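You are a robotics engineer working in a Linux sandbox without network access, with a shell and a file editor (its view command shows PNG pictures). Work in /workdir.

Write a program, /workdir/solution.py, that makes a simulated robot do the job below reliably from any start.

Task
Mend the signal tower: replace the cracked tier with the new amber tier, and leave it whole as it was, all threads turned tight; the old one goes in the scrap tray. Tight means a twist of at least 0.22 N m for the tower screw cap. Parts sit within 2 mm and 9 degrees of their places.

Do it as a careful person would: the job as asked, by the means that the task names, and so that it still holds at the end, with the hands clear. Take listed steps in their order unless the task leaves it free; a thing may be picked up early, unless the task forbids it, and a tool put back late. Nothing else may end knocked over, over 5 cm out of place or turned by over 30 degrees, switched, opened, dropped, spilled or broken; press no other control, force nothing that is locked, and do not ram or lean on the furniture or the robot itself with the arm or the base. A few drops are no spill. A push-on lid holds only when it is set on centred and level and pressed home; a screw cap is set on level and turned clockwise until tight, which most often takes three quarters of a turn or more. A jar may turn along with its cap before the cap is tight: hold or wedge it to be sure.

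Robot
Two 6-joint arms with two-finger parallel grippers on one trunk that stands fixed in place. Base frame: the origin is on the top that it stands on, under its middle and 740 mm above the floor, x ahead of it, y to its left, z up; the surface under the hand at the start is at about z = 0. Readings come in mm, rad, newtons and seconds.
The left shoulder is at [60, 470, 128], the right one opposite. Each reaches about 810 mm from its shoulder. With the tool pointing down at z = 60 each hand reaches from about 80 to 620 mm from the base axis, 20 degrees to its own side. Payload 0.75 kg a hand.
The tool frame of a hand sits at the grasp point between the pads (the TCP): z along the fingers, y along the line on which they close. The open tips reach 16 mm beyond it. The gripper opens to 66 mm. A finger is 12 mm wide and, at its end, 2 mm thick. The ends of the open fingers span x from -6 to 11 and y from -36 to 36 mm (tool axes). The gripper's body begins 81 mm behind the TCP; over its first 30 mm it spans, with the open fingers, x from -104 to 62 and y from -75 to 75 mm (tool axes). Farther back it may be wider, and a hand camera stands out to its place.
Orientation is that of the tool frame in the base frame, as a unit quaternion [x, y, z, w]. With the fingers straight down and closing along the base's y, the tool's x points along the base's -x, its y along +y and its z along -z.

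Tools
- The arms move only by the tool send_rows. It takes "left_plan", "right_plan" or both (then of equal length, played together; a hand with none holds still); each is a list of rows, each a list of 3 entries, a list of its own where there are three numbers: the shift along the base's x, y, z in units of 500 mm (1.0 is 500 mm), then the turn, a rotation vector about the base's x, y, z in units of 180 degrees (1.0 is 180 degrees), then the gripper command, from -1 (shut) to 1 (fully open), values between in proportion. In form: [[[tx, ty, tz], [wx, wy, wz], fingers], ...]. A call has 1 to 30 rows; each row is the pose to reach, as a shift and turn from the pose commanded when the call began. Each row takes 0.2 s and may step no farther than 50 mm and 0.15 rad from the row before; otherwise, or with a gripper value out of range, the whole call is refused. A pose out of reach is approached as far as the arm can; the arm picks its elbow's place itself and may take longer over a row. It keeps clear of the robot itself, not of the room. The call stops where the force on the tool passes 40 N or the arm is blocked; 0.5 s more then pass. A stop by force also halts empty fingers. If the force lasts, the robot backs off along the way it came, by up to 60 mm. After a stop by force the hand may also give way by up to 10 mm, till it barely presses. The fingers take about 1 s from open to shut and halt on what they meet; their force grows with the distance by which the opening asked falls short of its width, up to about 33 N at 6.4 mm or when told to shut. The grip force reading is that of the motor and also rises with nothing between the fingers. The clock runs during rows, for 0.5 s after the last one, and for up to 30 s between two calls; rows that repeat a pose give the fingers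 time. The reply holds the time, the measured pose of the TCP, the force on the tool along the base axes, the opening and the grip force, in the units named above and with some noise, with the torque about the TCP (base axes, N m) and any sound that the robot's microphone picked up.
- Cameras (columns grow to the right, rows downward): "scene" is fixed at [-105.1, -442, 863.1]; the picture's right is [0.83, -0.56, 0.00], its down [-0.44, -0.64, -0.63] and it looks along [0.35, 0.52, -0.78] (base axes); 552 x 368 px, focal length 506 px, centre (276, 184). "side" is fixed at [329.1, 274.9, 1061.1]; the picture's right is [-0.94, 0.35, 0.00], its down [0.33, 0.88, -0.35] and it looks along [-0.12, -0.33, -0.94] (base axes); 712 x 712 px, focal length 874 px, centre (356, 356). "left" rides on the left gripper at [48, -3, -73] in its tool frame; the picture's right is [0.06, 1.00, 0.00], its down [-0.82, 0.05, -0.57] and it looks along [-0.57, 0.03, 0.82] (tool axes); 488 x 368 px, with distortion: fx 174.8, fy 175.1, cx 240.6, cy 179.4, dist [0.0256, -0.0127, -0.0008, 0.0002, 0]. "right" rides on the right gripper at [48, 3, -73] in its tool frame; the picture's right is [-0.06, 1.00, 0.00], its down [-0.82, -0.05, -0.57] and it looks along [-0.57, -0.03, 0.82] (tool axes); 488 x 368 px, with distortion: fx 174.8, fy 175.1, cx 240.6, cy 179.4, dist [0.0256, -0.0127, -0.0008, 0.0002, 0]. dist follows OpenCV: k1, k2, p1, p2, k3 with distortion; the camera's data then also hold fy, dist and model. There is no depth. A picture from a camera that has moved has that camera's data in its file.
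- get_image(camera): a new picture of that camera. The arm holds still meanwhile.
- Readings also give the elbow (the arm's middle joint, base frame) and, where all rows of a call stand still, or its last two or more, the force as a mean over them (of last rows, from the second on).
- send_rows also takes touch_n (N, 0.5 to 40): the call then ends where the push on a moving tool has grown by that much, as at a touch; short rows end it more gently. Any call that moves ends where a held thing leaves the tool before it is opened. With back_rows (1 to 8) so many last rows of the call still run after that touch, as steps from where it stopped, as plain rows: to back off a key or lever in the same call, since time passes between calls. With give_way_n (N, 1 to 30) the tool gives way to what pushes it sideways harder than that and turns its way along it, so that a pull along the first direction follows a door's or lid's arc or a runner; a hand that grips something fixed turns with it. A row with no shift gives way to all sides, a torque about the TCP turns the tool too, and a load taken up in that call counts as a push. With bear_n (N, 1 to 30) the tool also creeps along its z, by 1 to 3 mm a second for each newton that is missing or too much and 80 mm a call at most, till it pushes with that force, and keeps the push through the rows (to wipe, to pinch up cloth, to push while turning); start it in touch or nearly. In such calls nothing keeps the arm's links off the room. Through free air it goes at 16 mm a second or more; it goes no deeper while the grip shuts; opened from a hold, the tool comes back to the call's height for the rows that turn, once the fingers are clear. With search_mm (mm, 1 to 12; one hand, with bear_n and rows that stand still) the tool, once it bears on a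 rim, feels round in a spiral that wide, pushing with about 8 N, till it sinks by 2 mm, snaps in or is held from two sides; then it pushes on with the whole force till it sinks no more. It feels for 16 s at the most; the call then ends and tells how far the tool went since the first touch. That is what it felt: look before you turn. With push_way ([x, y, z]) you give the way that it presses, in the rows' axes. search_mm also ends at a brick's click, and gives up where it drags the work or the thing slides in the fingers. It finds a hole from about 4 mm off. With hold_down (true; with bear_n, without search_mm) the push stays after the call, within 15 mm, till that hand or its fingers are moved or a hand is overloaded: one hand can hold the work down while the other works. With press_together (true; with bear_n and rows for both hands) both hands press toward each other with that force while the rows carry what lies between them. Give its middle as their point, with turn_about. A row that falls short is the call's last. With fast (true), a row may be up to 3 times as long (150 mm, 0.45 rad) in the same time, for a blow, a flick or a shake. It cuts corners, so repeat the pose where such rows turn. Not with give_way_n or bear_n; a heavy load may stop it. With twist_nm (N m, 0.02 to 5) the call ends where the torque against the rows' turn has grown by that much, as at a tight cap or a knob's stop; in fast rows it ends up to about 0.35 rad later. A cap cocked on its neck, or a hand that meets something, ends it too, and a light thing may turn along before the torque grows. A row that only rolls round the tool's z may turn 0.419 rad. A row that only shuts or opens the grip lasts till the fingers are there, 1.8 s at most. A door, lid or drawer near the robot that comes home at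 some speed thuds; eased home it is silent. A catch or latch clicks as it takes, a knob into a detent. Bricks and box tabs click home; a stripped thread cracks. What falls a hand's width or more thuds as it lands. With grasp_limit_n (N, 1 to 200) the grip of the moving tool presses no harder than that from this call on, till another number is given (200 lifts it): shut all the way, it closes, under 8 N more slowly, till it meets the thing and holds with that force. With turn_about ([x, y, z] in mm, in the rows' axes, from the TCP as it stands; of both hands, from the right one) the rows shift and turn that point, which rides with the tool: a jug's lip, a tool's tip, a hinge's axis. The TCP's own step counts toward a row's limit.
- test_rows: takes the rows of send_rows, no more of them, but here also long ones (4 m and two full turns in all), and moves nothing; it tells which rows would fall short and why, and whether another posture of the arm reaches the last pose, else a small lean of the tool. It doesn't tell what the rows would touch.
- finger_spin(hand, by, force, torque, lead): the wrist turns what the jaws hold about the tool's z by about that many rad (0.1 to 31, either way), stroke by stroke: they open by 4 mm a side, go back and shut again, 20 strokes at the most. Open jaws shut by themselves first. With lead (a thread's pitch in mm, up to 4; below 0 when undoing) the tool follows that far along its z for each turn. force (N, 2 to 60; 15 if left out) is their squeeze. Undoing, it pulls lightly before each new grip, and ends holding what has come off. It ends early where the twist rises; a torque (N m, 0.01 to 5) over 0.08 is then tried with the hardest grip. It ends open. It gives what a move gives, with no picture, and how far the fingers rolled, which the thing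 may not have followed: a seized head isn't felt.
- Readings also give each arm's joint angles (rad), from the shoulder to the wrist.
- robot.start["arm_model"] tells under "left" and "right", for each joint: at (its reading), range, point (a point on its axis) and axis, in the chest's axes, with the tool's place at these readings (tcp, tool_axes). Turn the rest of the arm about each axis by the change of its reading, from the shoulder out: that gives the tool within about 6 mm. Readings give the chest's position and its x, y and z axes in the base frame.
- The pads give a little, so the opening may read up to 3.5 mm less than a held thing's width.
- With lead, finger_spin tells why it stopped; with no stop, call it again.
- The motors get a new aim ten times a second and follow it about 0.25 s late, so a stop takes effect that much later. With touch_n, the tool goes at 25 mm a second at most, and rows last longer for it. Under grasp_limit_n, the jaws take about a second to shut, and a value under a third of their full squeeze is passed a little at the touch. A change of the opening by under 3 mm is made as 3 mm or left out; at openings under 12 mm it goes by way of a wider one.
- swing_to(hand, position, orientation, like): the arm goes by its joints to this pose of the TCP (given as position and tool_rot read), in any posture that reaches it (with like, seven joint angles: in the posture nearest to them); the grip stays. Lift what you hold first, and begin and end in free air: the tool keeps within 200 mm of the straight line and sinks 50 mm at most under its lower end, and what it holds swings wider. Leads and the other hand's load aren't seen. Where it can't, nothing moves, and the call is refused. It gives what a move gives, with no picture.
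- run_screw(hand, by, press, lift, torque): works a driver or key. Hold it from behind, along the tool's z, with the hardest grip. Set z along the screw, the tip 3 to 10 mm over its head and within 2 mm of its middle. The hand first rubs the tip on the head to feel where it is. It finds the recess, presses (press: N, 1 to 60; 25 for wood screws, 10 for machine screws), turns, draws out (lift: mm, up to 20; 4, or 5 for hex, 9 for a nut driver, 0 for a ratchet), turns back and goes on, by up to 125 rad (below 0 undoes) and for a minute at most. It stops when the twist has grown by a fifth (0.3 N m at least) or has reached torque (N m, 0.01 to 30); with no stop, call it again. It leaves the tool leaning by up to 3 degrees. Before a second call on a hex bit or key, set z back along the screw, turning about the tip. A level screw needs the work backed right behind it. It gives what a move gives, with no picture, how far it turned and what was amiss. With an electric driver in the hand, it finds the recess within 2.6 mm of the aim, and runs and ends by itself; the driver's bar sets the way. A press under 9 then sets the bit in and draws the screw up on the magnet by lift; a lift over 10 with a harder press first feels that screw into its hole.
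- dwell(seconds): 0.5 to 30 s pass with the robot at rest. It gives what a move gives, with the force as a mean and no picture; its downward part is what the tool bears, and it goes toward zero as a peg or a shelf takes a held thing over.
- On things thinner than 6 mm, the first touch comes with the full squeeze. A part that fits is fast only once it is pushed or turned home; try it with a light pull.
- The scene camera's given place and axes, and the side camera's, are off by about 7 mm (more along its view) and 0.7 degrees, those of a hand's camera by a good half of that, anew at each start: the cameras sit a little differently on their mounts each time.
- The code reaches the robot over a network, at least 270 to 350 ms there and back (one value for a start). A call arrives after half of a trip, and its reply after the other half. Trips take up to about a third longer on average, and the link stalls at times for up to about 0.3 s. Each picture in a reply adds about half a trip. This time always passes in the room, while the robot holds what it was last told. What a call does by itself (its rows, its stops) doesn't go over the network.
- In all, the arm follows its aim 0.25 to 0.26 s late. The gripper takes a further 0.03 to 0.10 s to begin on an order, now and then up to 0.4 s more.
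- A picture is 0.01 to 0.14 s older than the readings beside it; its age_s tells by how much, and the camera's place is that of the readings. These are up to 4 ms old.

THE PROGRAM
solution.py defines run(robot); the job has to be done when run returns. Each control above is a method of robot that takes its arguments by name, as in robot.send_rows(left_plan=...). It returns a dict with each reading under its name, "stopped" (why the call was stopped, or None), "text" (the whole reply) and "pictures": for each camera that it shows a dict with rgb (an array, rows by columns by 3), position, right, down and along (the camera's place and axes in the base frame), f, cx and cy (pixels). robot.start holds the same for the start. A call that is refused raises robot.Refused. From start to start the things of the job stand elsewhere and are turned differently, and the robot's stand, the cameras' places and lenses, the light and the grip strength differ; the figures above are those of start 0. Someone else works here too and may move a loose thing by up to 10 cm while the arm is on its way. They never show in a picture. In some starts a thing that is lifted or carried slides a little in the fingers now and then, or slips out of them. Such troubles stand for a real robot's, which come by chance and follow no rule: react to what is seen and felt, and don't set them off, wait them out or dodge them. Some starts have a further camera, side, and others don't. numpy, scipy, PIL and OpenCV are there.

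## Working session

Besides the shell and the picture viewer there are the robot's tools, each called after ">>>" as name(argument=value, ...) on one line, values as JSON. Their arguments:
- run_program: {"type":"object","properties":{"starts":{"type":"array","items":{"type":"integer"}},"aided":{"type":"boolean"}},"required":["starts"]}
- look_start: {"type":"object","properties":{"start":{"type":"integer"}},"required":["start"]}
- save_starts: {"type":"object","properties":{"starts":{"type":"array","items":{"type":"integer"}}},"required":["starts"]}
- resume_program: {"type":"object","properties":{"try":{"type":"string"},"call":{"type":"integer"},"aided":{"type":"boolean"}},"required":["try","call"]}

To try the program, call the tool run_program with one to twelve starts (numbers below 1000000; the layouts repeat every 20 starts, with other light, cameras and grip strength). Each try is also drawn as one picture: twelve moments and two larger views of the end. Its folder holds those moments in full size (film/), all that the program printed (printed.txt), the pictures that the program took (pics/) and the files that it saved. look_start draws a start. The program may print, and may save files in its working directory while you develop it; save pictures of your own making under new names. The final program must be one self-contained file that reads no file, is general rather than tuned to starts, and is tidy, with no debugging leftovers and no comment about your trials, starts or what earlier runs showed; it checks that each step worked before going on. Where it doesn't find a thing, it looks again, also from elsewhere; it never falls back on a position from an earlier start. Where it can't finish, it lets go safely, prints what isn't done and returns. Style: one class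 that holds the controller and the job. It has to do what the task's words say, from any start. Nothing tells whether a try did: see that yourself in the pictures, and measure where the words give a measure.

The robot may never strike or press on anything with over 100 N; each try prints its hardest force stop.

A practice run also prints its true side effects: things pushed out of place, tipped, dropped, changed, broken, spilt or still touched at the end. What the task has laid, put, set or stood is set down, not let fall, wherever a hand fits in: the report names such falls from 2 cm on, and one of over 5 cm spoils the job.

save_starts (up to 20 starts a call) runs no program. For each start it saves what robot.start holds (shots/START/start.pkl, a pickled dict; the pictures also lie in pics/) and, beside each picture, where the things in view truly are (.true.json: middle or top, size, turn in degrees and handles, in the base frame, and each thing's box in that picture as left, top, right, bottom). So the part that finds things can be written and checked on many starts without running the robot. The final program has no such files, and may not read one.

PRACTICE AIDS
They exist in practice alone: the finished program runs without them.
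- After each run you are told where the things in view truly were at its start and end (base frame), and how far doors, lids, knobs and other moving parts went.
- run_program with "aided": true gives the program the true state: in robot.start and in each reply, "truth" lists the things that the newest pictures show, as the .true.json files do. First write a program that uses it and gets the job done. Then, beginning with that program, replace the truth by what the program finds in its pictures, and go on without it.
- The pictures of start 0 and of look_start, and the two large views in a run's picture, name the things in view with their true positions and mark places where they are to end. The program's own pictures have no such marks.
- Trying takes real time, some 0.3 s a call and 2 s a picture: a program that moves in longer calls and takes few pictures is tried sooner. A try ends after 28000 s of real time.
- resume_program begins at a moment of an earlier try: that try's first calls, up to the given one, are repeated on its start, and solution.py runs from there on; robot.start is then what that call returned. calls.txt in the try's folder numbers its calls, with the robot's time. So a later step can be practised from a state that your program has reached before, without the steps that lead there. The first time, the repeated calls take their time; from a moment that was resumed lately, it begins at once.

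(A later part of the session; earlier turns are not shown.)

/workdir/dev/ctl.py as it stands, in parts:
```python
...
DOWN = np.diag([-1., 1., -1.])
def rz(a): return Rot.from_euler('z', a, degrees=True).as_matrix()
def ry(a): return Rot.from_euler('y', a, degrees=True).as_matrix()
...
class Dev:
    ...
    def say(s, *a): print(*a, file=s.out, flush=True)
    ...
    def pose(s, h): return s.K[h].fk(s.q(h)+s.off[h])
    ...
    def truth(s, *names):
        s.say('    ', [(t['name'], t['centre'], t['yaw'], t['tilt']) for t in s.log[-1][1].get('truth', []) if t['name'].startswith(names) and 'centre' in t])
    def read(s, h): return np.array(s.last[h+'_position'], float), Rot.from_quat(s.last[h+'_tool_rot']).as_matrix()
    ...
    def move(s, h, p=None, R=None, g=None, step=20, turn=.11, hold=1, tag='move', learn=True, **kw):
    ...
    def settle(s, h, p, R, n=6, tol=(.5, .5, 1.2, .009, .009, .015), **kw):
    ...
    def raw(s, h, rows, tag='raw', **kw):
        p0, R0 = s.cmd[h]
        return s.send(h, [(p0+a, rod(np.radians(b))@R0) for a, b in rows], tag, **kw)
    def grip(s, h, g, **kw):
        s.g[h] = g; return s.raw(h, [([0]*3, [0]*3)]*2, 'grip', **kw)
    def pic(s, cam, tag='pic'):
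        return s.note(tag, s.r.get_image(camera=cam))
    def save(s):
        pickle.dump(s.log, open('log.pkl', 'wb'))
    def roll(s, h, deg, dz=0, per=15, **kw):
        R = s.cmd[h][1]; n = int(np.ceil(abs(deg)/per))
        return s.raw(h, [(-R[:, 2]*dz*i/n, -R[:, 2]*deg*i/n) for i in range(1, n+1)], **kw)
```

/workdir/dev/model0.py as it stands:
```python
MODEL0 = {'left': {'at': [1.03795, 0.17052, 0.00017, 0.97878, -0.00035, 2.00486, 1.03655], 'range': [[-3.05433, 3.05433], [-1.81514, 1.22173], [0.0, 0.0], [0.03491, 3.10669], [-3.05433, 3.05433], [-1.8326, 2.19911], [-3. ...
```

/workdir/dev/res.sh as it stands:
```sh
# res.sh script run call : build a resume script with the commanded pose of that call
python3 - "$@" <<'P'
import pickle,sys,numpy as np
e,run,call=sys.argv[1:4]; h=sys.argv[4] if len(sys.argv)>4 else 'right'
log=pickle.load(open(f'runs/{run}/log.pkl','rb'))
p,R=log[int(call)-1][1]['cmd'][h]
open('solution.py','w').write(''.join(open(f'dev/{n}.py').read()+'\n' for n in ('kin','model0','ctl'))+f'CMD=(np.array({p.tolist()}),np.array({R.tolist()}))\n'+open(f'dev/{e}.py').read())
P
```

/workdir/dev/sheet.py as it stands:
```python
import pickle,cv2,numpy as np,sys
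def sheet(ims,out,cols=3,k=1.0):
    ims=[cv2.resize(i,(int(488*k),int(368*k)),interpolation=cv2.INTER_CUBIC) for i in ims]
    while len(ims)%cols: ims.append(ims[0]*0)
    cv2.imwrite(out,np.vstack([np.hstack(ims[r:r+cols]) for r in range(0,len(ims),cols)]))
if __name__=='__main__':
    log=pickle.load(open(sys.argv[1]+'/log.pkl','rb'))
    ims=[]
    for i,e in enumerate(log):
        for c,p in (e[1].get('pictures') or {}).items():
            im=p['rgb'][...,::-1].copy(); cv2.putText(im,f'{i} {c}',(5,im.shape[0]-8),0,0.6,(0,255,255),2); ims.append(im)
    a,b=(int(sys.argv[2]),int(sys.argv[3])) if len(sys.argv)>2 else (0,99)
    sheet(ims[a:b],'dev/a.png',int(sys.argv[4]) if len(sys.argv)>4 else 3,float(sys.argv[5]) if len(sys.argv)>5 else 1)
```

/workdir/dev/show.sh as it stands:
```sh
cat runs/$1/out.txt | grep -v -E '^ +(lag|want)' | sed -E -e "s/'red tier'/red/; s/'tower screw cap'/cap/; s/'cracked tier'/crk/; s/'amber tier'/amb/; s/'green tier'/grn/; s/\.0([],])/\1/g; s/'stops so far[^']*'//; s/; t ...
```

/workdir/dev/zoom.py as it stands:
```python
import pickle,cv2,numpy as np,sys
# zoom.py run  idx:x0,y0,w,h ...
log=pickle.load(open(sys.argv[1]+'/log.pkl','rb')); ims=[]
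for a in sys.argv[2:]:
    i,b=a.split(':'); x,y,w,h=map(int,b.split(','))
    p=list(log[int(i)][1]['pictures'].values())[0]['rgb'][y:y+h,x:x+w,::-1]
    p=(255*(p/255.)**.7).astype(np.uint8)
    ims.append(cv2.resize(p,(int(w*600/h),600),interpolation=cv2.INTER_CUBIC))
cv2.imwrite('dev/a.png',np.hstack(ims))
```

View /workdir/dev/a.png

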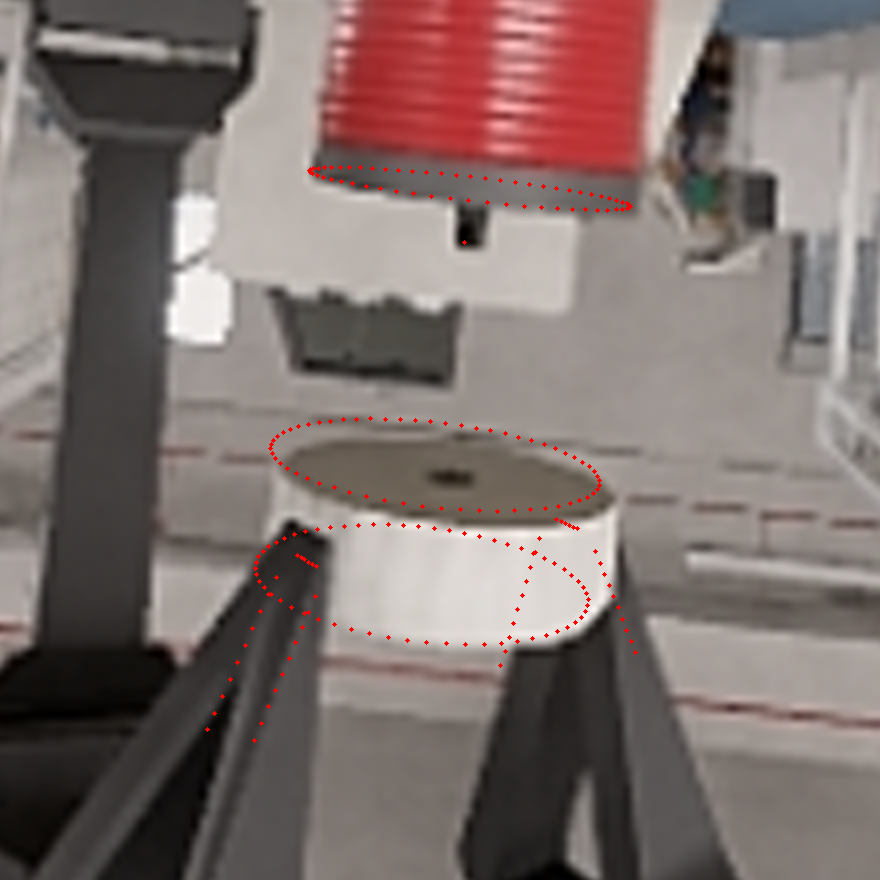

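```bash
cd /workdir; cat > dev/e10.py <<'E'
def run(robot):
    d = Dev(robot, {'right': [0.13, -0.82, -0.46, 1.87, -1.2, -2.68], 'left': [0, -.7, 0, 0, -1.3, 0]}, MODEL0)
    h = 'right'; d.g[h] = -1; T = np.array([220.2, -50.4, 0])
    try:
        d.cmd['left'] = d.read('left'); d.cmd[h] = CMD
        R = rz(90)@DOWN
        d.roll(h, -140, per=20)
        d.move(h, [190, -200, 240], R); d.move(h, [190, -200, 50], R); d.pic(h)
        for z in (34, 30, 27, 24): d.move(h, [190, -200, z], R, step=3); d.pic(h); d.truth('tower')
        d.grip(h, 1); d.move(h, [190, -200, 80], R); d.pic(h); d.truth('tower'); d.move(h, [190, -200, 240], R)
        d.move(h, T+[0, -20, 240], R); d.pic(h)
        d.settle(h, T+[0, 0, 210], R); d.pic(h); d.settle(h, T+[0, 0, 157], R); d.pic(h); d.grip(h, -1); d.pic(h); d.pic('left'); d.truth('red', 'cra')
        for z in (165, 180, 200, 225):
            d.move(h, T+[0, 0, z], R, step=6); d.pic('left'); d.truth('red', 'cra')
        d.pic(h)
        d.move(h, T+[0, 0, 290], R); d.pic('left'); d.pic(h)
    finally:
        d.save()
E
bash dev/res.sh e10 010_start0 43
```

```text
(no output)
```

>>> resume_program(try="runs/010_start0", call=43, aided=true)

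```text
start 0: the program ran to its end; ended at 139 s after 46 calls; force stops 0; side effects: tw red is still touched; picture: runs/014_start0/film.png
truly, at the start (base frame, mm): green tier middle [220.0, -50.0, 65.0], turned -90.0 degrees; amber tier middle [101.0, -24.0, 23.0], turned 144.0 degrees; red tier middle [220.0, -50.0, 145.0], turned -90.0 degrees; tower screw cap middle [220.0, -50.0, 177.0], turned -90.0 degrees; cracked tier middle [220.0, -50.0, 105.0], turned -90.0 degrees; scrap top [270.0, 190.0, 4.0], turned -87.0 degrees; scrap tray middle [270.0, 190.0, 20.0], turned -87.0 degrees; purple tier middle [330.0, -275.0, 23.0], turned -20.0 degrees; signal tower leaflet middle [551.0, 72.0, 133.0], turned -74.0 degrees; blue tier middle [260.0, -350.0, 23.0], turned -120.0 degrees
truly, at the end (base frame, mm): green tier middle [220.0, -50.0, 65.0], turned -90.0 degrees; amber tier middle [101.0, -24.0, 23.0], turned 144.0 degrees; red tier middle [222.0, -48.0, 277.0], turned -90.0 degrees; tower screw cap middle [186.0, -202.0, 9.0], turned -113.0 degrees; cracked tier middle [220.0, -50.0, 105.0], turned -90.0 degrees; scrap top [270.0, 190.0, 4.0], turned -87.0 degrees; scrap tray middle [270.0, 190.0, 20.0], turned -87.0 degrees; signal tower leaflet middle [551.0, 72.0, 133.0], turned -74.0 degrees; purple tier middle [330.0, -275.0, 23.0], turned -20.0 degrees; blue tier middle [260.0, -350.0, 23.0], turned -120.0 degrees
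```

```bash
cd /workdir; R=$(ls runs | tail -1); bash dev/show.sh $R | cut -c1-260; python3 dev/sheet.py runs/$R 5 20 4 .85
```

```text
1 raw 83.6 [219.5 -49.8 238.3] yaw 91 z [-0.11 -1.09] F [-2.8, -10.4, -3.6] T [0.05, -0.05, 0.01] w 52.5 32.9 
2 move 86.3 [ 189.5 -199.5 242.4] yaw 90 err [-0.49 0.47 2.41] [ 0.67 -0.38 -0.15] F [3.1, 8.6, 4] T [-0.2, 0.06, -0.03] w 52.5 33.1 
3 move 89.4 [ 191.2 -200.4 51.4] yaw 90 err [ 1.22 -0.39 1.35] [-0.04 -0.15 0.24] F [0.4, 0.4, 4.3] T [-0.17, 0.18, -0.04] w 52.5 32.9 
5 move 92.2 [ 189.9 -199.4 34.2] yaw 90 err [-0.08 0.64 0.21] [ 0.18 0.2 -0.33] F [0.8, 0.7, 4.1] T [-0.19, 0.03, 0] w 52.5 33.6 [(cap, [185, -201, 18], -113, 1)]
7 move 94.2 [ 189.5 -200. 30. ] yaw 90 err [-0.51 -0.04 0.01] [-0.24 -0.2 0.29] F [2.1, 1.8, 4.7] T [-0.2, 0.13, 0] w 52.5 33.2 [(cap, [185, -202, 14], -112, 0)]
9 move 96.2 [ 190.5 -199.8 27.2] yaw 90 err [0.47 0.23 0.24] [-0.07 0.24 0.28] F [0.2, 1.4, 2.9] T [-0.21, 0.03, -0.01] w 52.5 33.0 [(cap, [186, -202, 11], -112, 1)]
11 move 98.2 [ 190.2 -200.3 24.5] yaw 90 err [ 0.24 -0.26 0.54] [ 0.24 -0.1 0.26] F [0, 2.5, 17.8] T [-0.26, 0.11, 0] w 52.5 32.9 [(cap, [186, -202, 9], -113, 0)]
13 grip 100.1 [ 190.1 -200.8 22.9] yaw 90 z [0.02 0.16] F [1.1, 1.1, 3.8] T [-0.2, 0.11, 0] w 65.9 0.1 
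14 move 101.8 [ 189.7 -200.6 80.5] yaw 90 err [-0.34 -0.61 0.47] [-0. -0.35 -0.16] F [1.4, -0.1, -6.7] T [0.22, -0.04, 0.03] w 65.9 0.1 [(cap, [186, -202, 9], -113, 0)]
16 move 105.0 [ 189.8 -201. 241.8] yaw 90 err [-0.17 -1.02 1.79] [-0.13 -0.21 0.34] F [-0.3, 0.1, -4.4] T [0.15, -0.15, 0] w 65.9 0.1 
17 move 107.5 [217.9 -70.8 238.1] yaw 90 err [-2.31 -0.4 -1.92] [-0.18 0.32 -0.14] F [-4.2, -9.9, -3.1] T [-0.18, 0.02, 0] w 65.9 0.1 
19 move 109.5 [221.4 -50.6 209.4] yaw 90 err [ 1.25 -0.2 -0.63] [-0.11 0.11 -0.1 ] F [-3.9, -10.8, -3.2] T [-0.21, 0.14, 0.02] w 65.9 0.1 
25 settle 117.1 [220.5 -50.7 209.6] yaw 90 err [ 0.33 -0.31 -0.36] [-0.27 0.12 0.07] F [-3, -5.1, -2.2] T [-0.21, 0.1, -0.04] w 65.9 0.2  (n=6)
27 move 119.3 [221.5 -50.2 156.9] yaw 90 err [ 1.26 0.16 -0.06] [ 0.04 -0.22 -0.18] F [0.4, 1.9, 3.6] T [-0.18, 0.07, 0] w 65.9 0.0 
30 settle 123.0 [220.8 -50.6 156.5] yaw 90 err [ 0.58 -0.23 -0.54] [ 0.05 0.1 -0.02] F [-0.1, 0.2, 0.7] T [-0.21, 0.03, 0.05] w 65.9 0.1  (n=3)
32 grip 125.2 [220.8 -50.4 157. ] yaw 90 z [-0.26 0.05] F [1.1, 0.7, 0.8] T [-0.25, 0.05, 0.03] w 52.9 32.8 [(red, [220, -50, 145], -90, 0), (crk, [220, -50, 105], -90, 0)]
35 move 127.7 [220.8 -50.2 164.3] yaw 90 err [ 0.59 0.21 -0.66] [-0.19 0.19 -0.05] F [-1.2, -4.6, -6.2] T [0.22, -0.03, -0.04] w 52.9 33.3 [(red, [220, -50, 153], -90, 0), (crk, [220, -50, 105], -90, 0)]
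37 move 129.9 [220.8 -50.4 176.4] yaw 90 err [ 0.57 -0.04 -3.61] [-0.6 0.13 0.03] F [-0.7, -3.7, -6.8] T [0.19, -0.02, -0.01] w 52.9 32.7 [(red, [220, -50, 165], -90, 0), (crk, [220, -50, 105], -90, 0)]
39 move 132.3 [220.2 -50.6 200.2] yaw 90 err [-0.01 -0.21 0.19] [ 0.13 0.03 -0. ] F [0, -3.8, -6.7] T [0.08, -0.02, 0.04] w 52.9 33.2 [(red, [220, -49, 189], -90, 0), (crk, [220, -50, 105], -90, 0)]
41 move 134.9 [220.3 -48.7 224.2] yaw 90 err [ 0.12 1.66 -0.82] [ 0.04 -0.21 0.16] F [-4.9, -10.7, -6.4] T [0.2, -0.01, 0.02] w 52.9 32.7 [(red, [220, -47, 213], -90, 0), (crk, [220, -50, 105], -90, 0)]
44 move 137.8 [221.3 -49.8 288.5] yaw 90 err [ 1.1 0.62 -1.53] [-0.15 0.33 -0.17] F [-5.4, -14.2, -9.7] T [0.14, -0.13, -0.03] w 52.9 33.1 
```

View /workdir/dev/a.png

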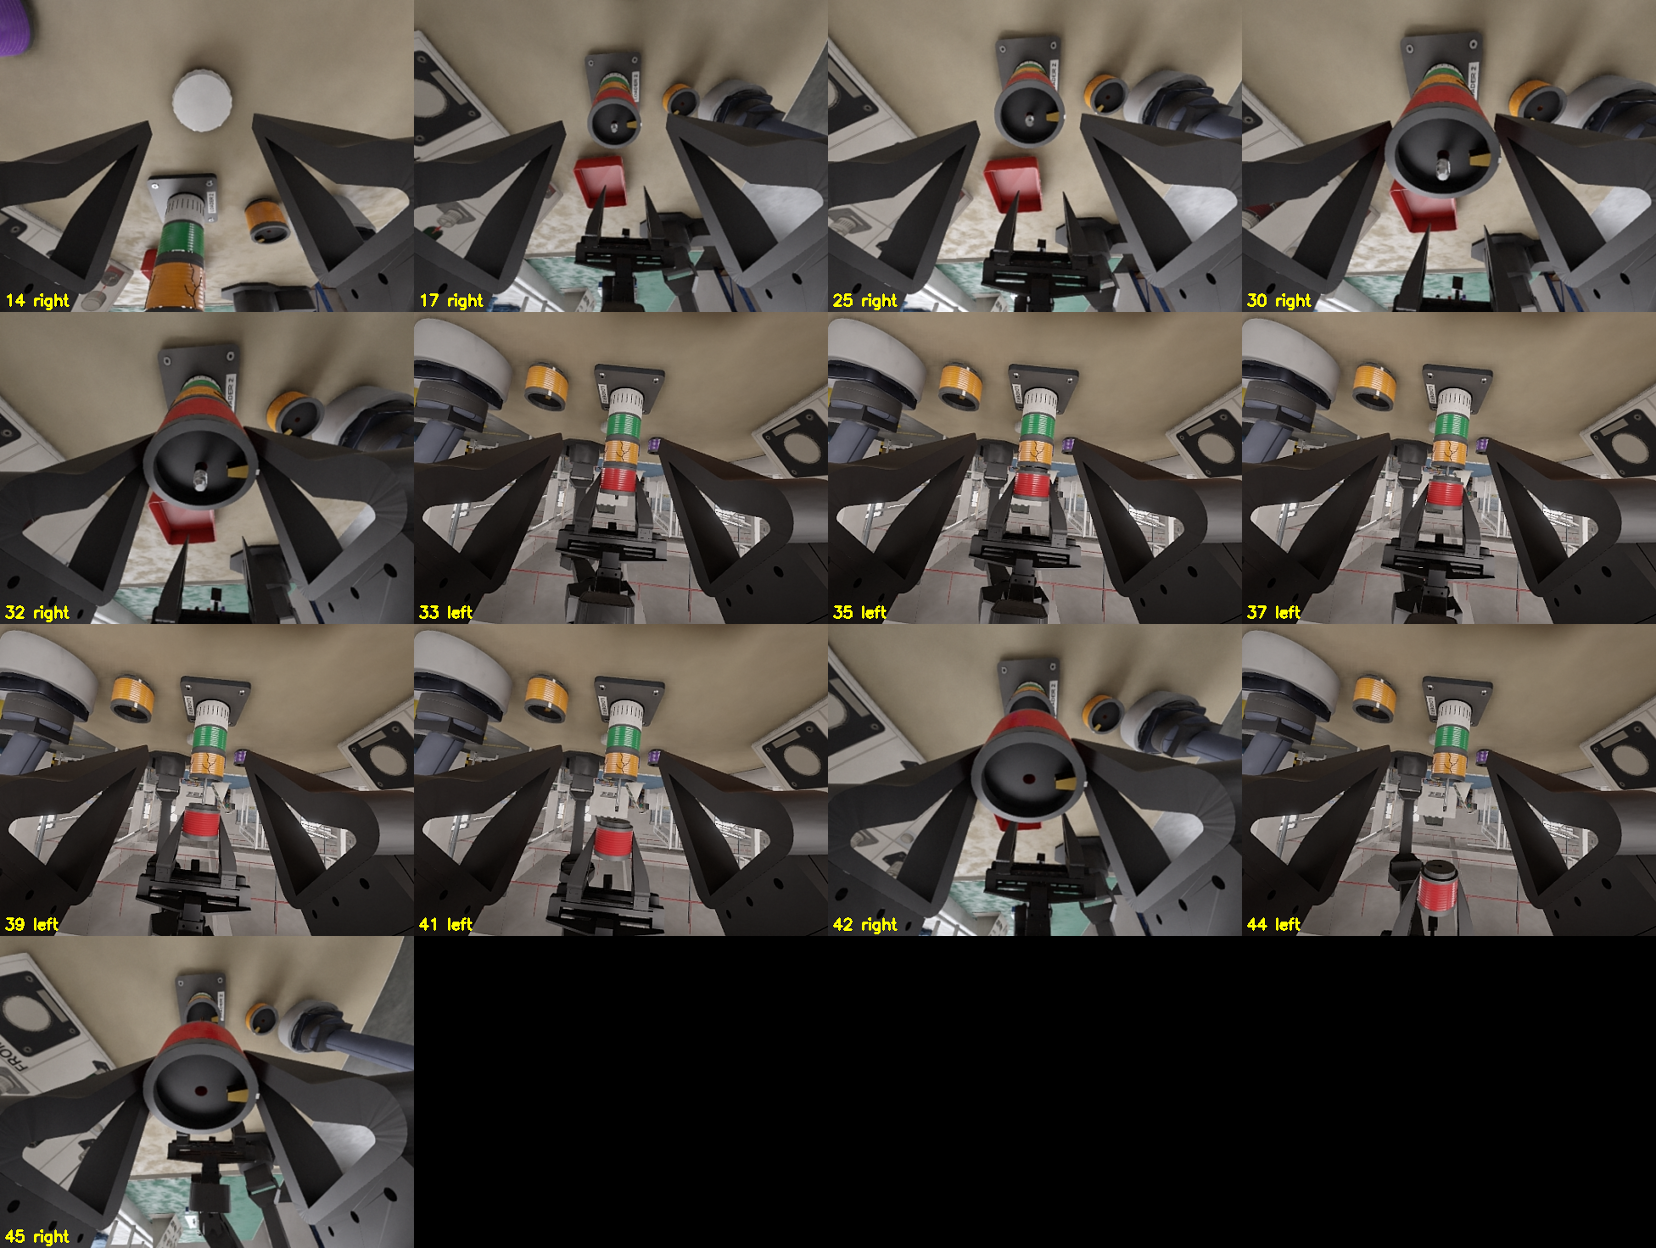

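```bash
cd /workdir; python3 dev/zoom.py runs/014_start0 42:160,70,150,170 32:160,70,150,170 25:180,20,120,170; cp dev/a.png dev/b.png; python3 dev/zoom.py runs/014_start0 41:195,160,80,130 44:195,250,80,100 37:195,160,80,100 14:190,185,150,183
```

```text
(no output)
```

View /workdir/dev/b.png

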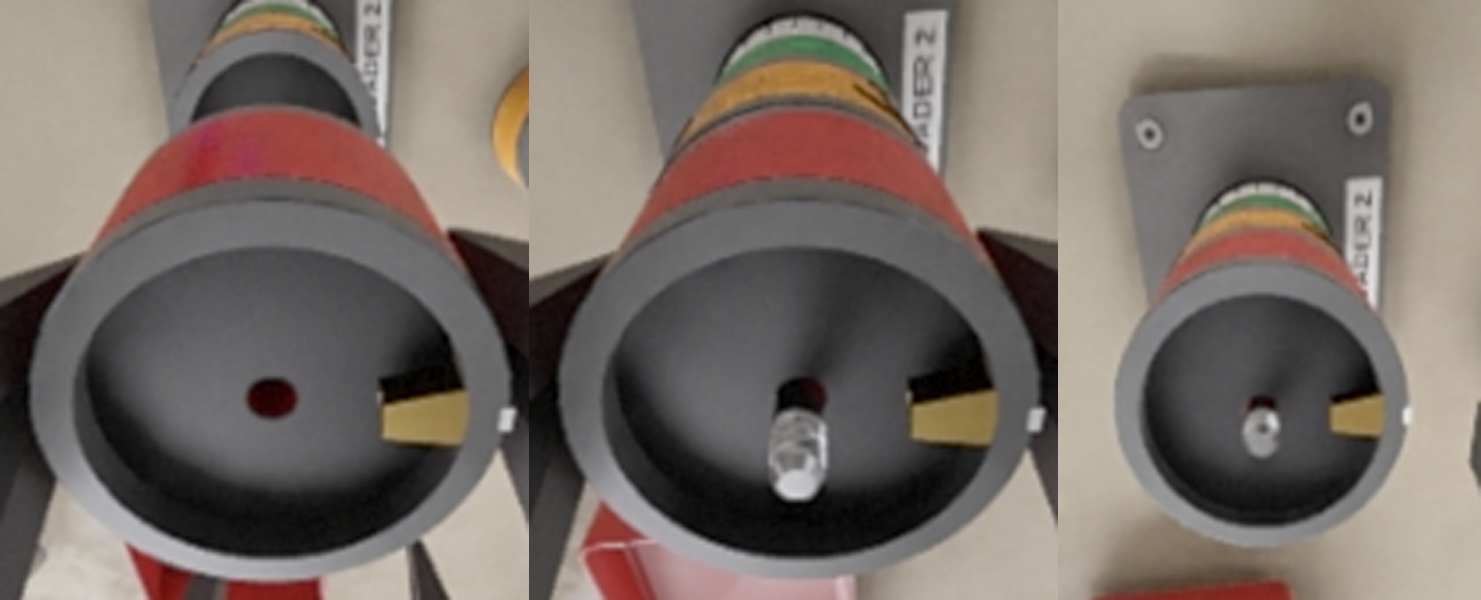

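View /workdir/dev/a.png

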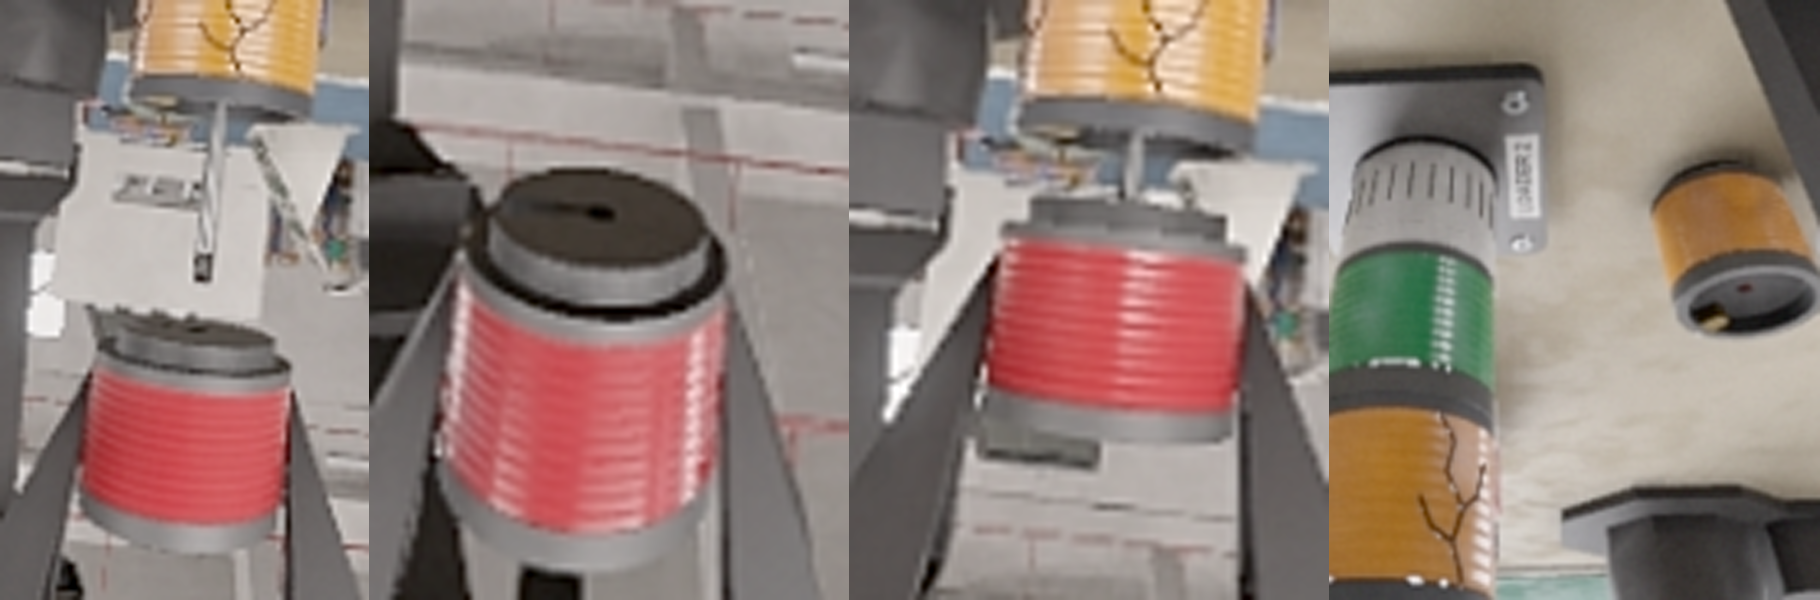

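```bash
cd /workdir; tail -4 runs/014_start0/calls.txt; cat > dev/e11.py <<'E'
def run(robot):
    d = Dev(robot, {'right': [0.13, -0.82, -0.46, 1.87, -1.2, -2.68], 'left': [0, -.7, 0, 0, -1.3, 0]}, MODEL0)
    h = 'right'; d.g[h] = -1; T = np.array([220.4, -50.8, 0])
    try:
        d.cmd['left'] = d.read('left'); d.cmd[h] = CMD
        for off, dy, tilt in (([0, 0], 0, 0), ([1.2, 0], 4, 0), ([0, -2], -7, 0), ([-3, 0], 12, 0), ([0, 0], 0, 2)):
            d.say('OFFSET', off, dy, tilt)
            R = rz(90+dy)@ry(tilt)@DOWN; P = T+[*off, 0]-R[:, 2]*34-[0, 0, 34]
            d.settle(h, P+[0, 0, 218], R); d.pic(h); d.truth('red')
            for z in (213, 210, 207):
                r = d.move(h, P+[0, 0, z], R, learn=False)
                if r[h+'_contact_force'][2] > 10: break
            d.pic(h); d.truth('red')
            if d.pose(h)[0][2] > 209.5:
                d.raw(h, [([0]*3, [0]*3)]*3, 'search', bear_n=8, search_mm=5); d.pic(h); d.truth('red')
            P = T-R[:, 2]*34-[0, 0, 34]
            for z in (195, 180, 168, 164, 161, 158, 155):
                if d.pose(h)[0][2] < z: continue
                r = d.move(h, P+[0, 0, z], R, step=4, learn=False)
                if r[h+'_contact_force'][2] > 14: break
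            d.pic(h); d.truth('red', 'cra')
            d.move(h, P+[0, 0, 220], R, step=6, learn=False)
    finally:
        d.save()
E
sed -i "s/p,R=log\[int(call)-1\]/p,R=log[int(call)-1-int(sys.argv[5] if len(sys.argv)>5 else 0)]/" dev/res.sh; bash dev/res.sh e11 014_start0 87 right 43
```

```text
86 135.8 s get_image
87 137.8 s send_rows
88 138.2 s get_image
89 138.7 s get_image
```

>>> resume_program(try="runs/014_start0", call=87, aided=true)

```text
start 0: the program ran to its end; ended at 276 s after 80 calls; force stops 0; side effects: tw red is still touched; picture: runs/015_start0/film.png
truly, at the start (base frame, mm): green tier middle [220.0, -50.0, 65.0], turned -90.0 degrees; amber tier middle [101.0, -24.0, 23.0], turned 144.0 degrees; red tier middle [220.0, -50.0, 145.0], turned -90.0 degrees; tower screw cap middle [220.0, -50.0, 177.0], turned -90.0 degrees; cracked tier middle [220.0, -50.0, 105.0], turned -90.0 degrees; scrap top [270.0, 190.0, 4.0], turned -87.0 degrees; scrap tray middle [270.0, 190.0, 20.0], turned -87.0 degrees; purple tier middle [330.0, -275.0, 23.0], turned -20.0 degrees; signal tower leaflet middle [551.0, 72.0, 133.0], turned -74.0 degrees; blue tier middle [260.0, -350.0, 23.0], turned -120.0 degrees
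truly, at the end (base frame, mm): green tier middle [220.0, -50.0, 65.0], turned -90.0 degrees; amber tier middle [101.0, -24.0, 23.0], turned 144.0 degrees; red tier middle [220.0, -59.0, 196.0], turned -109.0 degrees; tower screw cap middle [186.0, -202.0, 9.0], turned -113.0 degrees; cracked tier middle [220.0, -50.0, 105.0], turned -90.0 degrees; scrap top [270.0, 190.0, 4.0], turned -87.0 degrees; scrap tray middle [270.0, 190.0, 20.0], turned -87.0 degrees; purple tier middle [330.0, -275.0, 23.0], turned -20.0 degrees; blue tier middle [260.0, -350.0, 23.0], turned -120.0 degrees; signal tower leaflet middle [551.0, 72.0, 133.0], turned -74.0 degrees
```

```bash
cd /workdir; R=$(ls runs | tail -1); bash dev/show.sh $R | sed -E 's/ w 5[0-9.]+ [0-9.]+//' | cut -c1-260
```

```text
OFFSET [0, 0] 0 0
1 move 139.7 [221.8 -49.7 216. ] yaw 90 err [ 1.41 1.06 -2.04] [-0.35 0.35 0.28] F [5.4, 14, 3.6] T [-0.19, 0.1, -0.04] 
7 settle 147.3 [220.8 -51.8 217.5] yaw 90 err [ 0.39 -0.97 -0.45] [-0.11 0.11 0.2 ] F [-1.5, -3, -4.1] T [0.22, -0.04, 0.01] [(red, [221, -51, 206], -90, 0)] (n=6)
9 move 149.1 [220.9 -51.3 211.5] yaw 90 err [ 0.53 -0.54 -1.55] [-0.11 0.11 0.24] F [3.3, 7.2, 4.1] T [-0.17, 0.12, -0.01] 
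10 move 150.4 [220.4 -50.6 210.4] yaw 90 err [0.01 0.16 0.42] [-0.21 -0.27 -0.26] F [3.3, 8.4, 3.5] T [-0.2, 0.13, 0] 
11 move 151.6 [220. -51.6 204.4] yaw 90 err [-0.44 -0.8 -2.57] [-0.19 0.04 0.11] F [3.8, 11, 2.7] T [-0.15, 0.02, -0.04] [(red, [220, -50, 193], -90, 0)]
13 move 153.8 [220.4 -51.3 195.1] yaw 90 err [ 0.03 -0.5 0.06] [ 0.04 -0.04 -0.36] F [4.9, 11.3, 3] T [-0.18, 0.14, -0.01] 
14 move 155.7 [220.1 -51. 179.7] yaw 90 err [-0.35 -0.19 -0.32] [ 0.21 -0.06 0.19] F [2.7, 2.7, 3.4] T [-0.23, 0.1, -0.04] 
15 move 157.4 [220.6 -51.3 166.4] yaw 90 err [ 0.19 -0.52 -1.64] [ 0.05 0.1 -0.05] F [0.5, 3.7, 4.2] T [-0.2, 0.07, -0.01] 
16 move 158.6 [220.5 -51.6 161.9] yaw 90 err [ 0.12 -0.83 -2.07] [-0.04 0.03 -0.15] F [0.8, 2.6, 3] T [-0.2, 0.07, 0.02] 
17 move 159.9 [221. -50.6 159.8] yaw 90 err [ 0.62 0.19 -1.18] [-0.12 -0.21 0.08] F [-1.6, -7.5, 1] T [0.08, 0.01, -0.02] 
18 move 161.2 [220.5 -51.2 157.1] yaw 90 err [ 0.15 -0.35 -0.91] [-0.28 -0.05 -0.09] F [2.2, 4, 3.5] T [-0.22, 0.02, 0.01] 
19 move 162.4 [220.6 -51.1 156.9] yaw 90 err [ 0.17 -0.33 1.85] [ 0.12 0.02 -0.1 ] F [2.7, 7.6, 8.9] T [-0.28, 0.26, 0.02] [(red, [220, -50, 145], -90, 0), (crk, [220, -50, 105], -90, 0)]
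21 move 166.2 [220.3 -51.2 219.9] yaw 91 err [-0.14 -0.44 -0.07] [-0.12 -0.22 0.61] F [-4.2, -11.9, -6] T [0.2, -0.04, 0.05] 
OFFSET [1.2, 0] 4 0
22 move 167.5 [221.3 -50.7 216.3] yaw 94 err [-0.31 0.15 -1.65] [-0.08 -0.16 0.08] F [0.7, 1.8, 3.4] T [-0.21, 0, 0] 
24 settle 170.0 [221.3 -50.5 217.8] yaw 94 err [-0.31 0.32 -0.24] [-0.08 0. 0.09] F [-2.4, -5.5, -6.6] T [0.22, -0.08, 0.01] [(red, [221, -49, 206], -86, 0)] (n=2)
26 move 171.8 [221.3 -51.2 212.2] yaw 94 err [-0.28 -0.36 -0.77] [-0.25 0.01 -0.19] F [4.9, 13, 3.8] T [-0.16, 0.12, 0.01] 
27 move 173.1 [221.1 -50.8 210.2] yaw 94 err [-0.46 -0.01 0.2 ] [0.24 0.01 0.03] F [2.1, 8.1, 0.4] T [-0.01, 0.03, -0.05] 
28 move 174.4 [221.1 -51.2 207.7] yaw 94 err [-0.54 -0.35 0.69] [0.16 0.08 0.18] F [1.3, 5.3, 3.7] T [-0.21, 0.14, 0.01] [(red, [221, -50, 196], -86, 0)]
30 move 176.8 [220.8 -51.5 194.8] yaw 94 err [ 0.42 -0.71 -0.19] [-0.08 -0.47 0.02] F [1.3, 2.8, 3] T [-0.2, 0.16, 0] 
31 move 178.6 [220.7 -51.4 178.4] yaw 94 err [ 0.27 -0.56 -1.56] [-0.09 0.01 -0.08] F [1.3, 2.1, 4.1] T [-0.19, 0.03, -0.02] 
32 move 180.3 [220.4 -50.9 167.3] yaw 94 err [-0.03 -0.14 -0.66] [-0.17 0.24 0.18] F [1.6, 1.2, 3.7] T [-0.19, 0.04, -0.03] 
33 move 181.6 [220.4 -51. 163.9] yaw 94 err [-0.01 -0.18 -0.07] [-0.17 0.08 0.24] F [2.1, 4.4, 3.6] T [-0.21, 0.14, 0.02] 
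34 move 182.8 [220.5 -51. 160.2] yaw 94 err [ 0.12 -0.21 -0.77] [ 0.07 -0.31 -0.28] F [3.8, 5.4, 2.5] T [-0.17, 0.12, 0] 
35 move 184.1 [220.6 -50.9 156.7] yaw 94 err [ 0.16 -0.14 -1.27] [-0.01 -0.08 0.11] F [0.4, 1.6, 2.4] T [-0.1, -0.02, -0.01] 
36 move 185.4 [220.7 -50.8 156.7] yaw 94 err [ 0.26 -0.04 1.73] [-0.01 -0.08 0.03] F [1, 0.7, 9] T [-0.08, 0.19, 0.1] [(red, [220, -50, 145], -86, 0), (crk, [220, -50, 105], -90, 0)]
38 move 189.2 [220.2 -51.3 218.6] yaw 94 err [-0.22 -0.49 -1.41] [ 0.23 0.02 -0.32] F [-2.6, -9.1, -5.9] T [0.2, -0.15, -0.02] 
OFFSET [0, -2] -7 0
39 move 190.6 [220.3 -55.5 215.9] yaw 83 err [-0.08 -2.74 -2.13] [-1.06 0.14 -0.11] F [2.6, 7.4, 2.4] T [0.2, -0.05, -0.02] 
40 settle 191.9 [221. -52.9 218.7] yaw 83 err [ 0.59 -0.09 0.72] [-0.11 -0.11 -0.11] F [-2.5, -6.2, -4.3] T [-0.21, 0, 0.02] [(red, [221, -52, 207], -97, 0)] (n=1)
42 move 193.7 [219.5 -53.1 211.8] yaw 83 err [-0.87 -0.34 -1.17] [-0.08 0.22 0. ] F [4.9, 13.7, 3.8] T [-0.24, 0.03, 0] 
43 move 195.0 [219.6 -52.9 210.8] yaw 84 err [-0.77 -0.12 0.76] [0.16 0.1 0.56] F [4.8, 13.9, 4.7] T [-0.16, 0.12, -0.06] 
44 move 196.2 [219.8 -51.9 209.5] yaw 83 err [-0.57 0.91 2.49] [ 0.45 -0.22 -0.19] F [1.9, 10, 4.9] T [-0.04, 0.17, 0.02] [(red, [220, -51, 198], -97, 0)]
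46 move 198.6 [220.4 -51.6 193.6] yaw 83 err [-0.05 -0.77 -1.36] [-0.17 0.15 -0.1 ] F [1.2, 3.5, 3] T [-0.15, 0.08, -0.01] 
47 move 200.5 [220.5 -51.6 178.4] yaw 83 err [ 0.07 -0.76 -1.56] [-0.09 0.06 0.05] F [0.6, 1.8, 4.4] T [-0.16, 0.13, -0.06] 
48 move 202.2 [220.2 -51.4 165.8] yaw 83 err [-0.22 -0.61 -2.17] [-0.1 0.05 0.05] F [1.3, 1.4, 3.6] T [-0.21, 0.14, 0] 
49 move 203.4 [220.4 -51.4 162.1] yaw 83 err [ 0.02 -0.64 -1.87] [-0.09 0.05 0.11] F [1.7, 2.3, 4] T [-0.17, 0.16, -0.02] 
50 move 204.7 [220.4 -51.3 162.1] yaw 83 err [ 0.01 -0.54 1.13] [-0.02 -0.03 -0.05] F [-0.5, 0.6, 11.9] T [-0.04, 0.2, 0.06] 
51 move 206.2 [220.5 -50.9 162. ] yaw 83 err [ 0.12 -0.14 3.96] [ 0.21 -0.14 -0.06] F [2.3, 2.1, 20.1] T [-0.17, 0.38, -0.04] [(red, [220, -50, 150], -97, 1), (crk, [220, -50, 105], -90, 0)]
53 move 209.8 [219.4 -50.1 218.6] yaw 83 err [-1.04 0.68 -1.44] [-0.09 0.05 0.47] F [-4.6, -12.4, -5.6] T [0.16, -0.15, 0] 
OFFSET [-3, 0] 12 0
54 move 211.4 [217.9 -51. 217.4] yaw 102 err [ 0.54 -0.21 -0.57] [-0.11 -0.11 0.12] F [3, 6.9, 0.4] T [0.12, 0, -0.04] [(red, [217, -50, 206], -78, 1)]
56 move 213.2 [216.9 -51.6 213.1] yaw 102 err [-0.53 -0.82 0.12] [-0.13 0.05 0.09] F [5.8, 13.9, 3.7] T [-0.17, 0.05, 0] 
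57 move 214.5 [217.2 -51.3 211.6] yaw 102 err [-0.23 -0.48 1.57] [ 0.21 -0.08 -0.09] F [4, 10.3, 7.1] T [-0.19, 0.06, 0.01] 
58 move 215.8 [217.4 -51.1 211.5] yaw 102 err [-0.02 -0.27 4.5 ] [ 0.46 -0.14 -0.19] F [1.9, 6.4, 19.9] T [-0.19, 0.13, -0.04] [(red, [217, -49, 200], -78, 1)]
60 search 230.3 [221. -51.7 161.7] yaw 103 z [-0.44 1.47] F [-2.1, -1.7, 0.4] T [0.07, -0.08, -0.04] it sank and bears again, or is held from two sides CMD=M ['the right tool went since the first touch: [3.4, -1.3, -49.8]'] [(red, [220, -51, 150], -77, 0)]
62 move 232.1 [221.3 -50.6 167.4] yaw 102 err [0.88 0.16 6.44] [ 0.9 -0.54 0.1 ] F [-2.8, -11.5, -4] T [0.23, -0.03, 0.06] 
63 move 233.8 [221.3 -50.5 162.3] yaw 102 err [0.93 0.26 4.31] [ 0.55 -0.25 -0. ] F [2, 1.1, 11.3] T [-0.14, 0.21, 0.04] 
64 move 235.2 [221.3 -50.4 162.1] yaw 102 err [0.93 0.37 7.12] [ 0.64 -0.32 -0. ] F [3, 2.2, 21.4] T [-0.16, 0.42, 0.09] [(red, [220, -49, 150], -78, 0), (crk, [220, -50, 105], -90, 0)]
66 move 238.8 [219.4 -48.3 221.8] yaw 102 err [-0.98 2.52 1.76] [ 0.54 -0.07 0.05] F [-3.2, -8.7, -5.7] T [0.18, -0.14, 0] 
OFFSET [0, 0] 0 2
67 move 240.3 [220.8 -49. 224.6] yaw 90 err [0.41 0.62 6.6 ] [ 0.73 -0.49 -0.12] F [-4.2, -12.5, -6.3] T [0.2, -0.02, 0.04] 
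71 settle 245.3 [220.1 -49.9 218.7] yaw 90 err [-0.25 -0.28 0.69] [-0.08 -0.31 -0.07] F [0, -1.9, -4.2] T [0.21, -0.07, 0.03] [(red, [220, -49, 207], -90, 3)] (n=4)
73 move 247.1 [220.6 -49.2 212.2] yaw 90 err [ 0.17 0.46 -0.79] [-0. -0.39 0.06] F [4.6, 12.4, 3.4] T [-0.18, 0.08, 0.01] 
74 move 248.4 [220.7 -49.2 212. ] yaw 90 err [0.29 0.38 2.05] [ 0.09 0.01 -0.11] F [3.4, 10.3, 2.7] T [-0.16, 0, -0.01] 
75 move 249.7 [219.8 -50.6 209.6] yaw 90 err [-0.6 -0.96 2.66] [ 0.42 -0.16 0.1 ] F [5.1, 12.8, 3] T [-0.19, 0.12, -0.05] [(red, [220, -49, 198], -90, 2)]
77 search 271.4 [221.5 -51.3 155. ] yaw 92 z [0.23 2.08] F [-1.3, 8.5, 12.8] T [0.35, 0.56, 0] ['the right tool went since the first touch: [0.8, -0.2, -1.6]'] [(red, [220, -50, 145], -88, 0)] [(red, [220, -50, 145], -88, 0), (crk, [220, -50, 105], -90, 0)]
80 move 276.3 [220.1 -68.8 205.1] yaw 89 err [ -0.25 -19.24 -14.88] [-2.58 -0.18 -0.56] F [-1.4, -2.1, -5.2] T [0.35, 0.03, 0.05] 
```

```bash
cd /workdir; cat > dev/e8.py <<'E'
def run(robot):
    d = Dev(robot, {'right': [0.13, -0.82, -0.46, 1.87, -1.2, -2.68], 'left': [0, -.7, 0, 0, -1.3, 0]}, MODEL0)
    h = 'right'; d.g[h] = -1
    try:
        d.cmd['left'] = d.read('left'); d.cmd[h] = CMD
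        R = rz(-130)@DOWN; P = np.array([220.2, -50.4, 197.5])
        d.settle(h, P+[0, 0, 10], R)
        d.move(h, P+[0, 0, -2], R, step=3, learn=False); d.pic('left'); d.truth('tower', 'red')
        for k in range(3):
            d.roll(h, -300, -.8, tag='twist', twist_nm=.2); d.pic('left'); d.truth('tower', 'red')
            d.grip(h, 1); d.roll(h, 300, per=20); d.grip(h, -1)
        for k in range(30):
            r = d.roll(h, -10, per=5); d.pic('left'); d.truth('tower', 'red')
            if abs(r[h+'_wrist_torque'][2]) > .2: break
        for k in range(8):
            r = d.roll(h, -2, per=1); d.pic('left'); d.truth('tower', 'red')
            if abs(r[h+'_wrist_torque'][2]) > .6: break
        d.grip(h, 1)
        p, R = d.pose(h); d.move(h, p+[0, 0, 50], R)
    finally:
        d.save()
E
bash dev/res.sh e8 010_start0 43
```

```text
(no output)
```

>>> resume_program(try="runs/010_start0", call=43, aided=true)

```text
start 0: the program ran to its end; ended at 179 s after 77 calls; force stops 0; side effects: none; picture: runs/016_start0/film.png
truly, at the start (base frame, mm): green tier middle [220.0, -50.0, 65.0], turned -90.0 degrees; amber tier middle [101.0, -24.0, 23.0], turned 144.0 degrees; red tier middle [220.0, -50.0, 145.0], turned -90.0 degrees; tower screw cap middle [220.0, -50.0, 177.0], turned -90.0 degrees; cracked tier middle [220.0, -50.0, 105.0], turned -90.0 degrees; scrap top [270.0, 190.0, 4.0], turned -87.0 degrees; scrap tray middle [270.0, 190.0, 20.0], turned -87.0 degrees; purple tier middle [330.0, -275.0, 23.0], turned -20.0 degrees; signal tower leaflet middle [551.0, 72.0, 133.0], turned -74.0 degrees; blue tier middle [260.0, -350.0, 23.0], turned -120.0 degrees
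truly, at the end (base frame, mm): green tier middle [220.0, -50.0, 65.0], turned -90.0 degrees; amber tier middle [101.0, -24.0, 23.0], turned 144.0 degrees; red tier middle [220.0, -50.0, 145.0], turned -90.0 degrees; tower screw cap middle [220.0, -50.0, 177.0], turned 16.0 degrees; cracked tier middle [220.0, -50.0, 105.0], turned -90.0 degrees; scrap top [270.0, 190.0, 4.0], turned -87.0 degrees; scrap tray middle [270.0, 190.0, 20.0], turned -87.0 degrees; purple tier middle [330.0, -275.0, 23.0], turned -20.0 degrees; signal tower leaflet middle [551.0, 72.0, 133.0], turned -74.0 degrees; blue tier middle [260.0, -350.0, 23.0], turned -120.0 degrees
```

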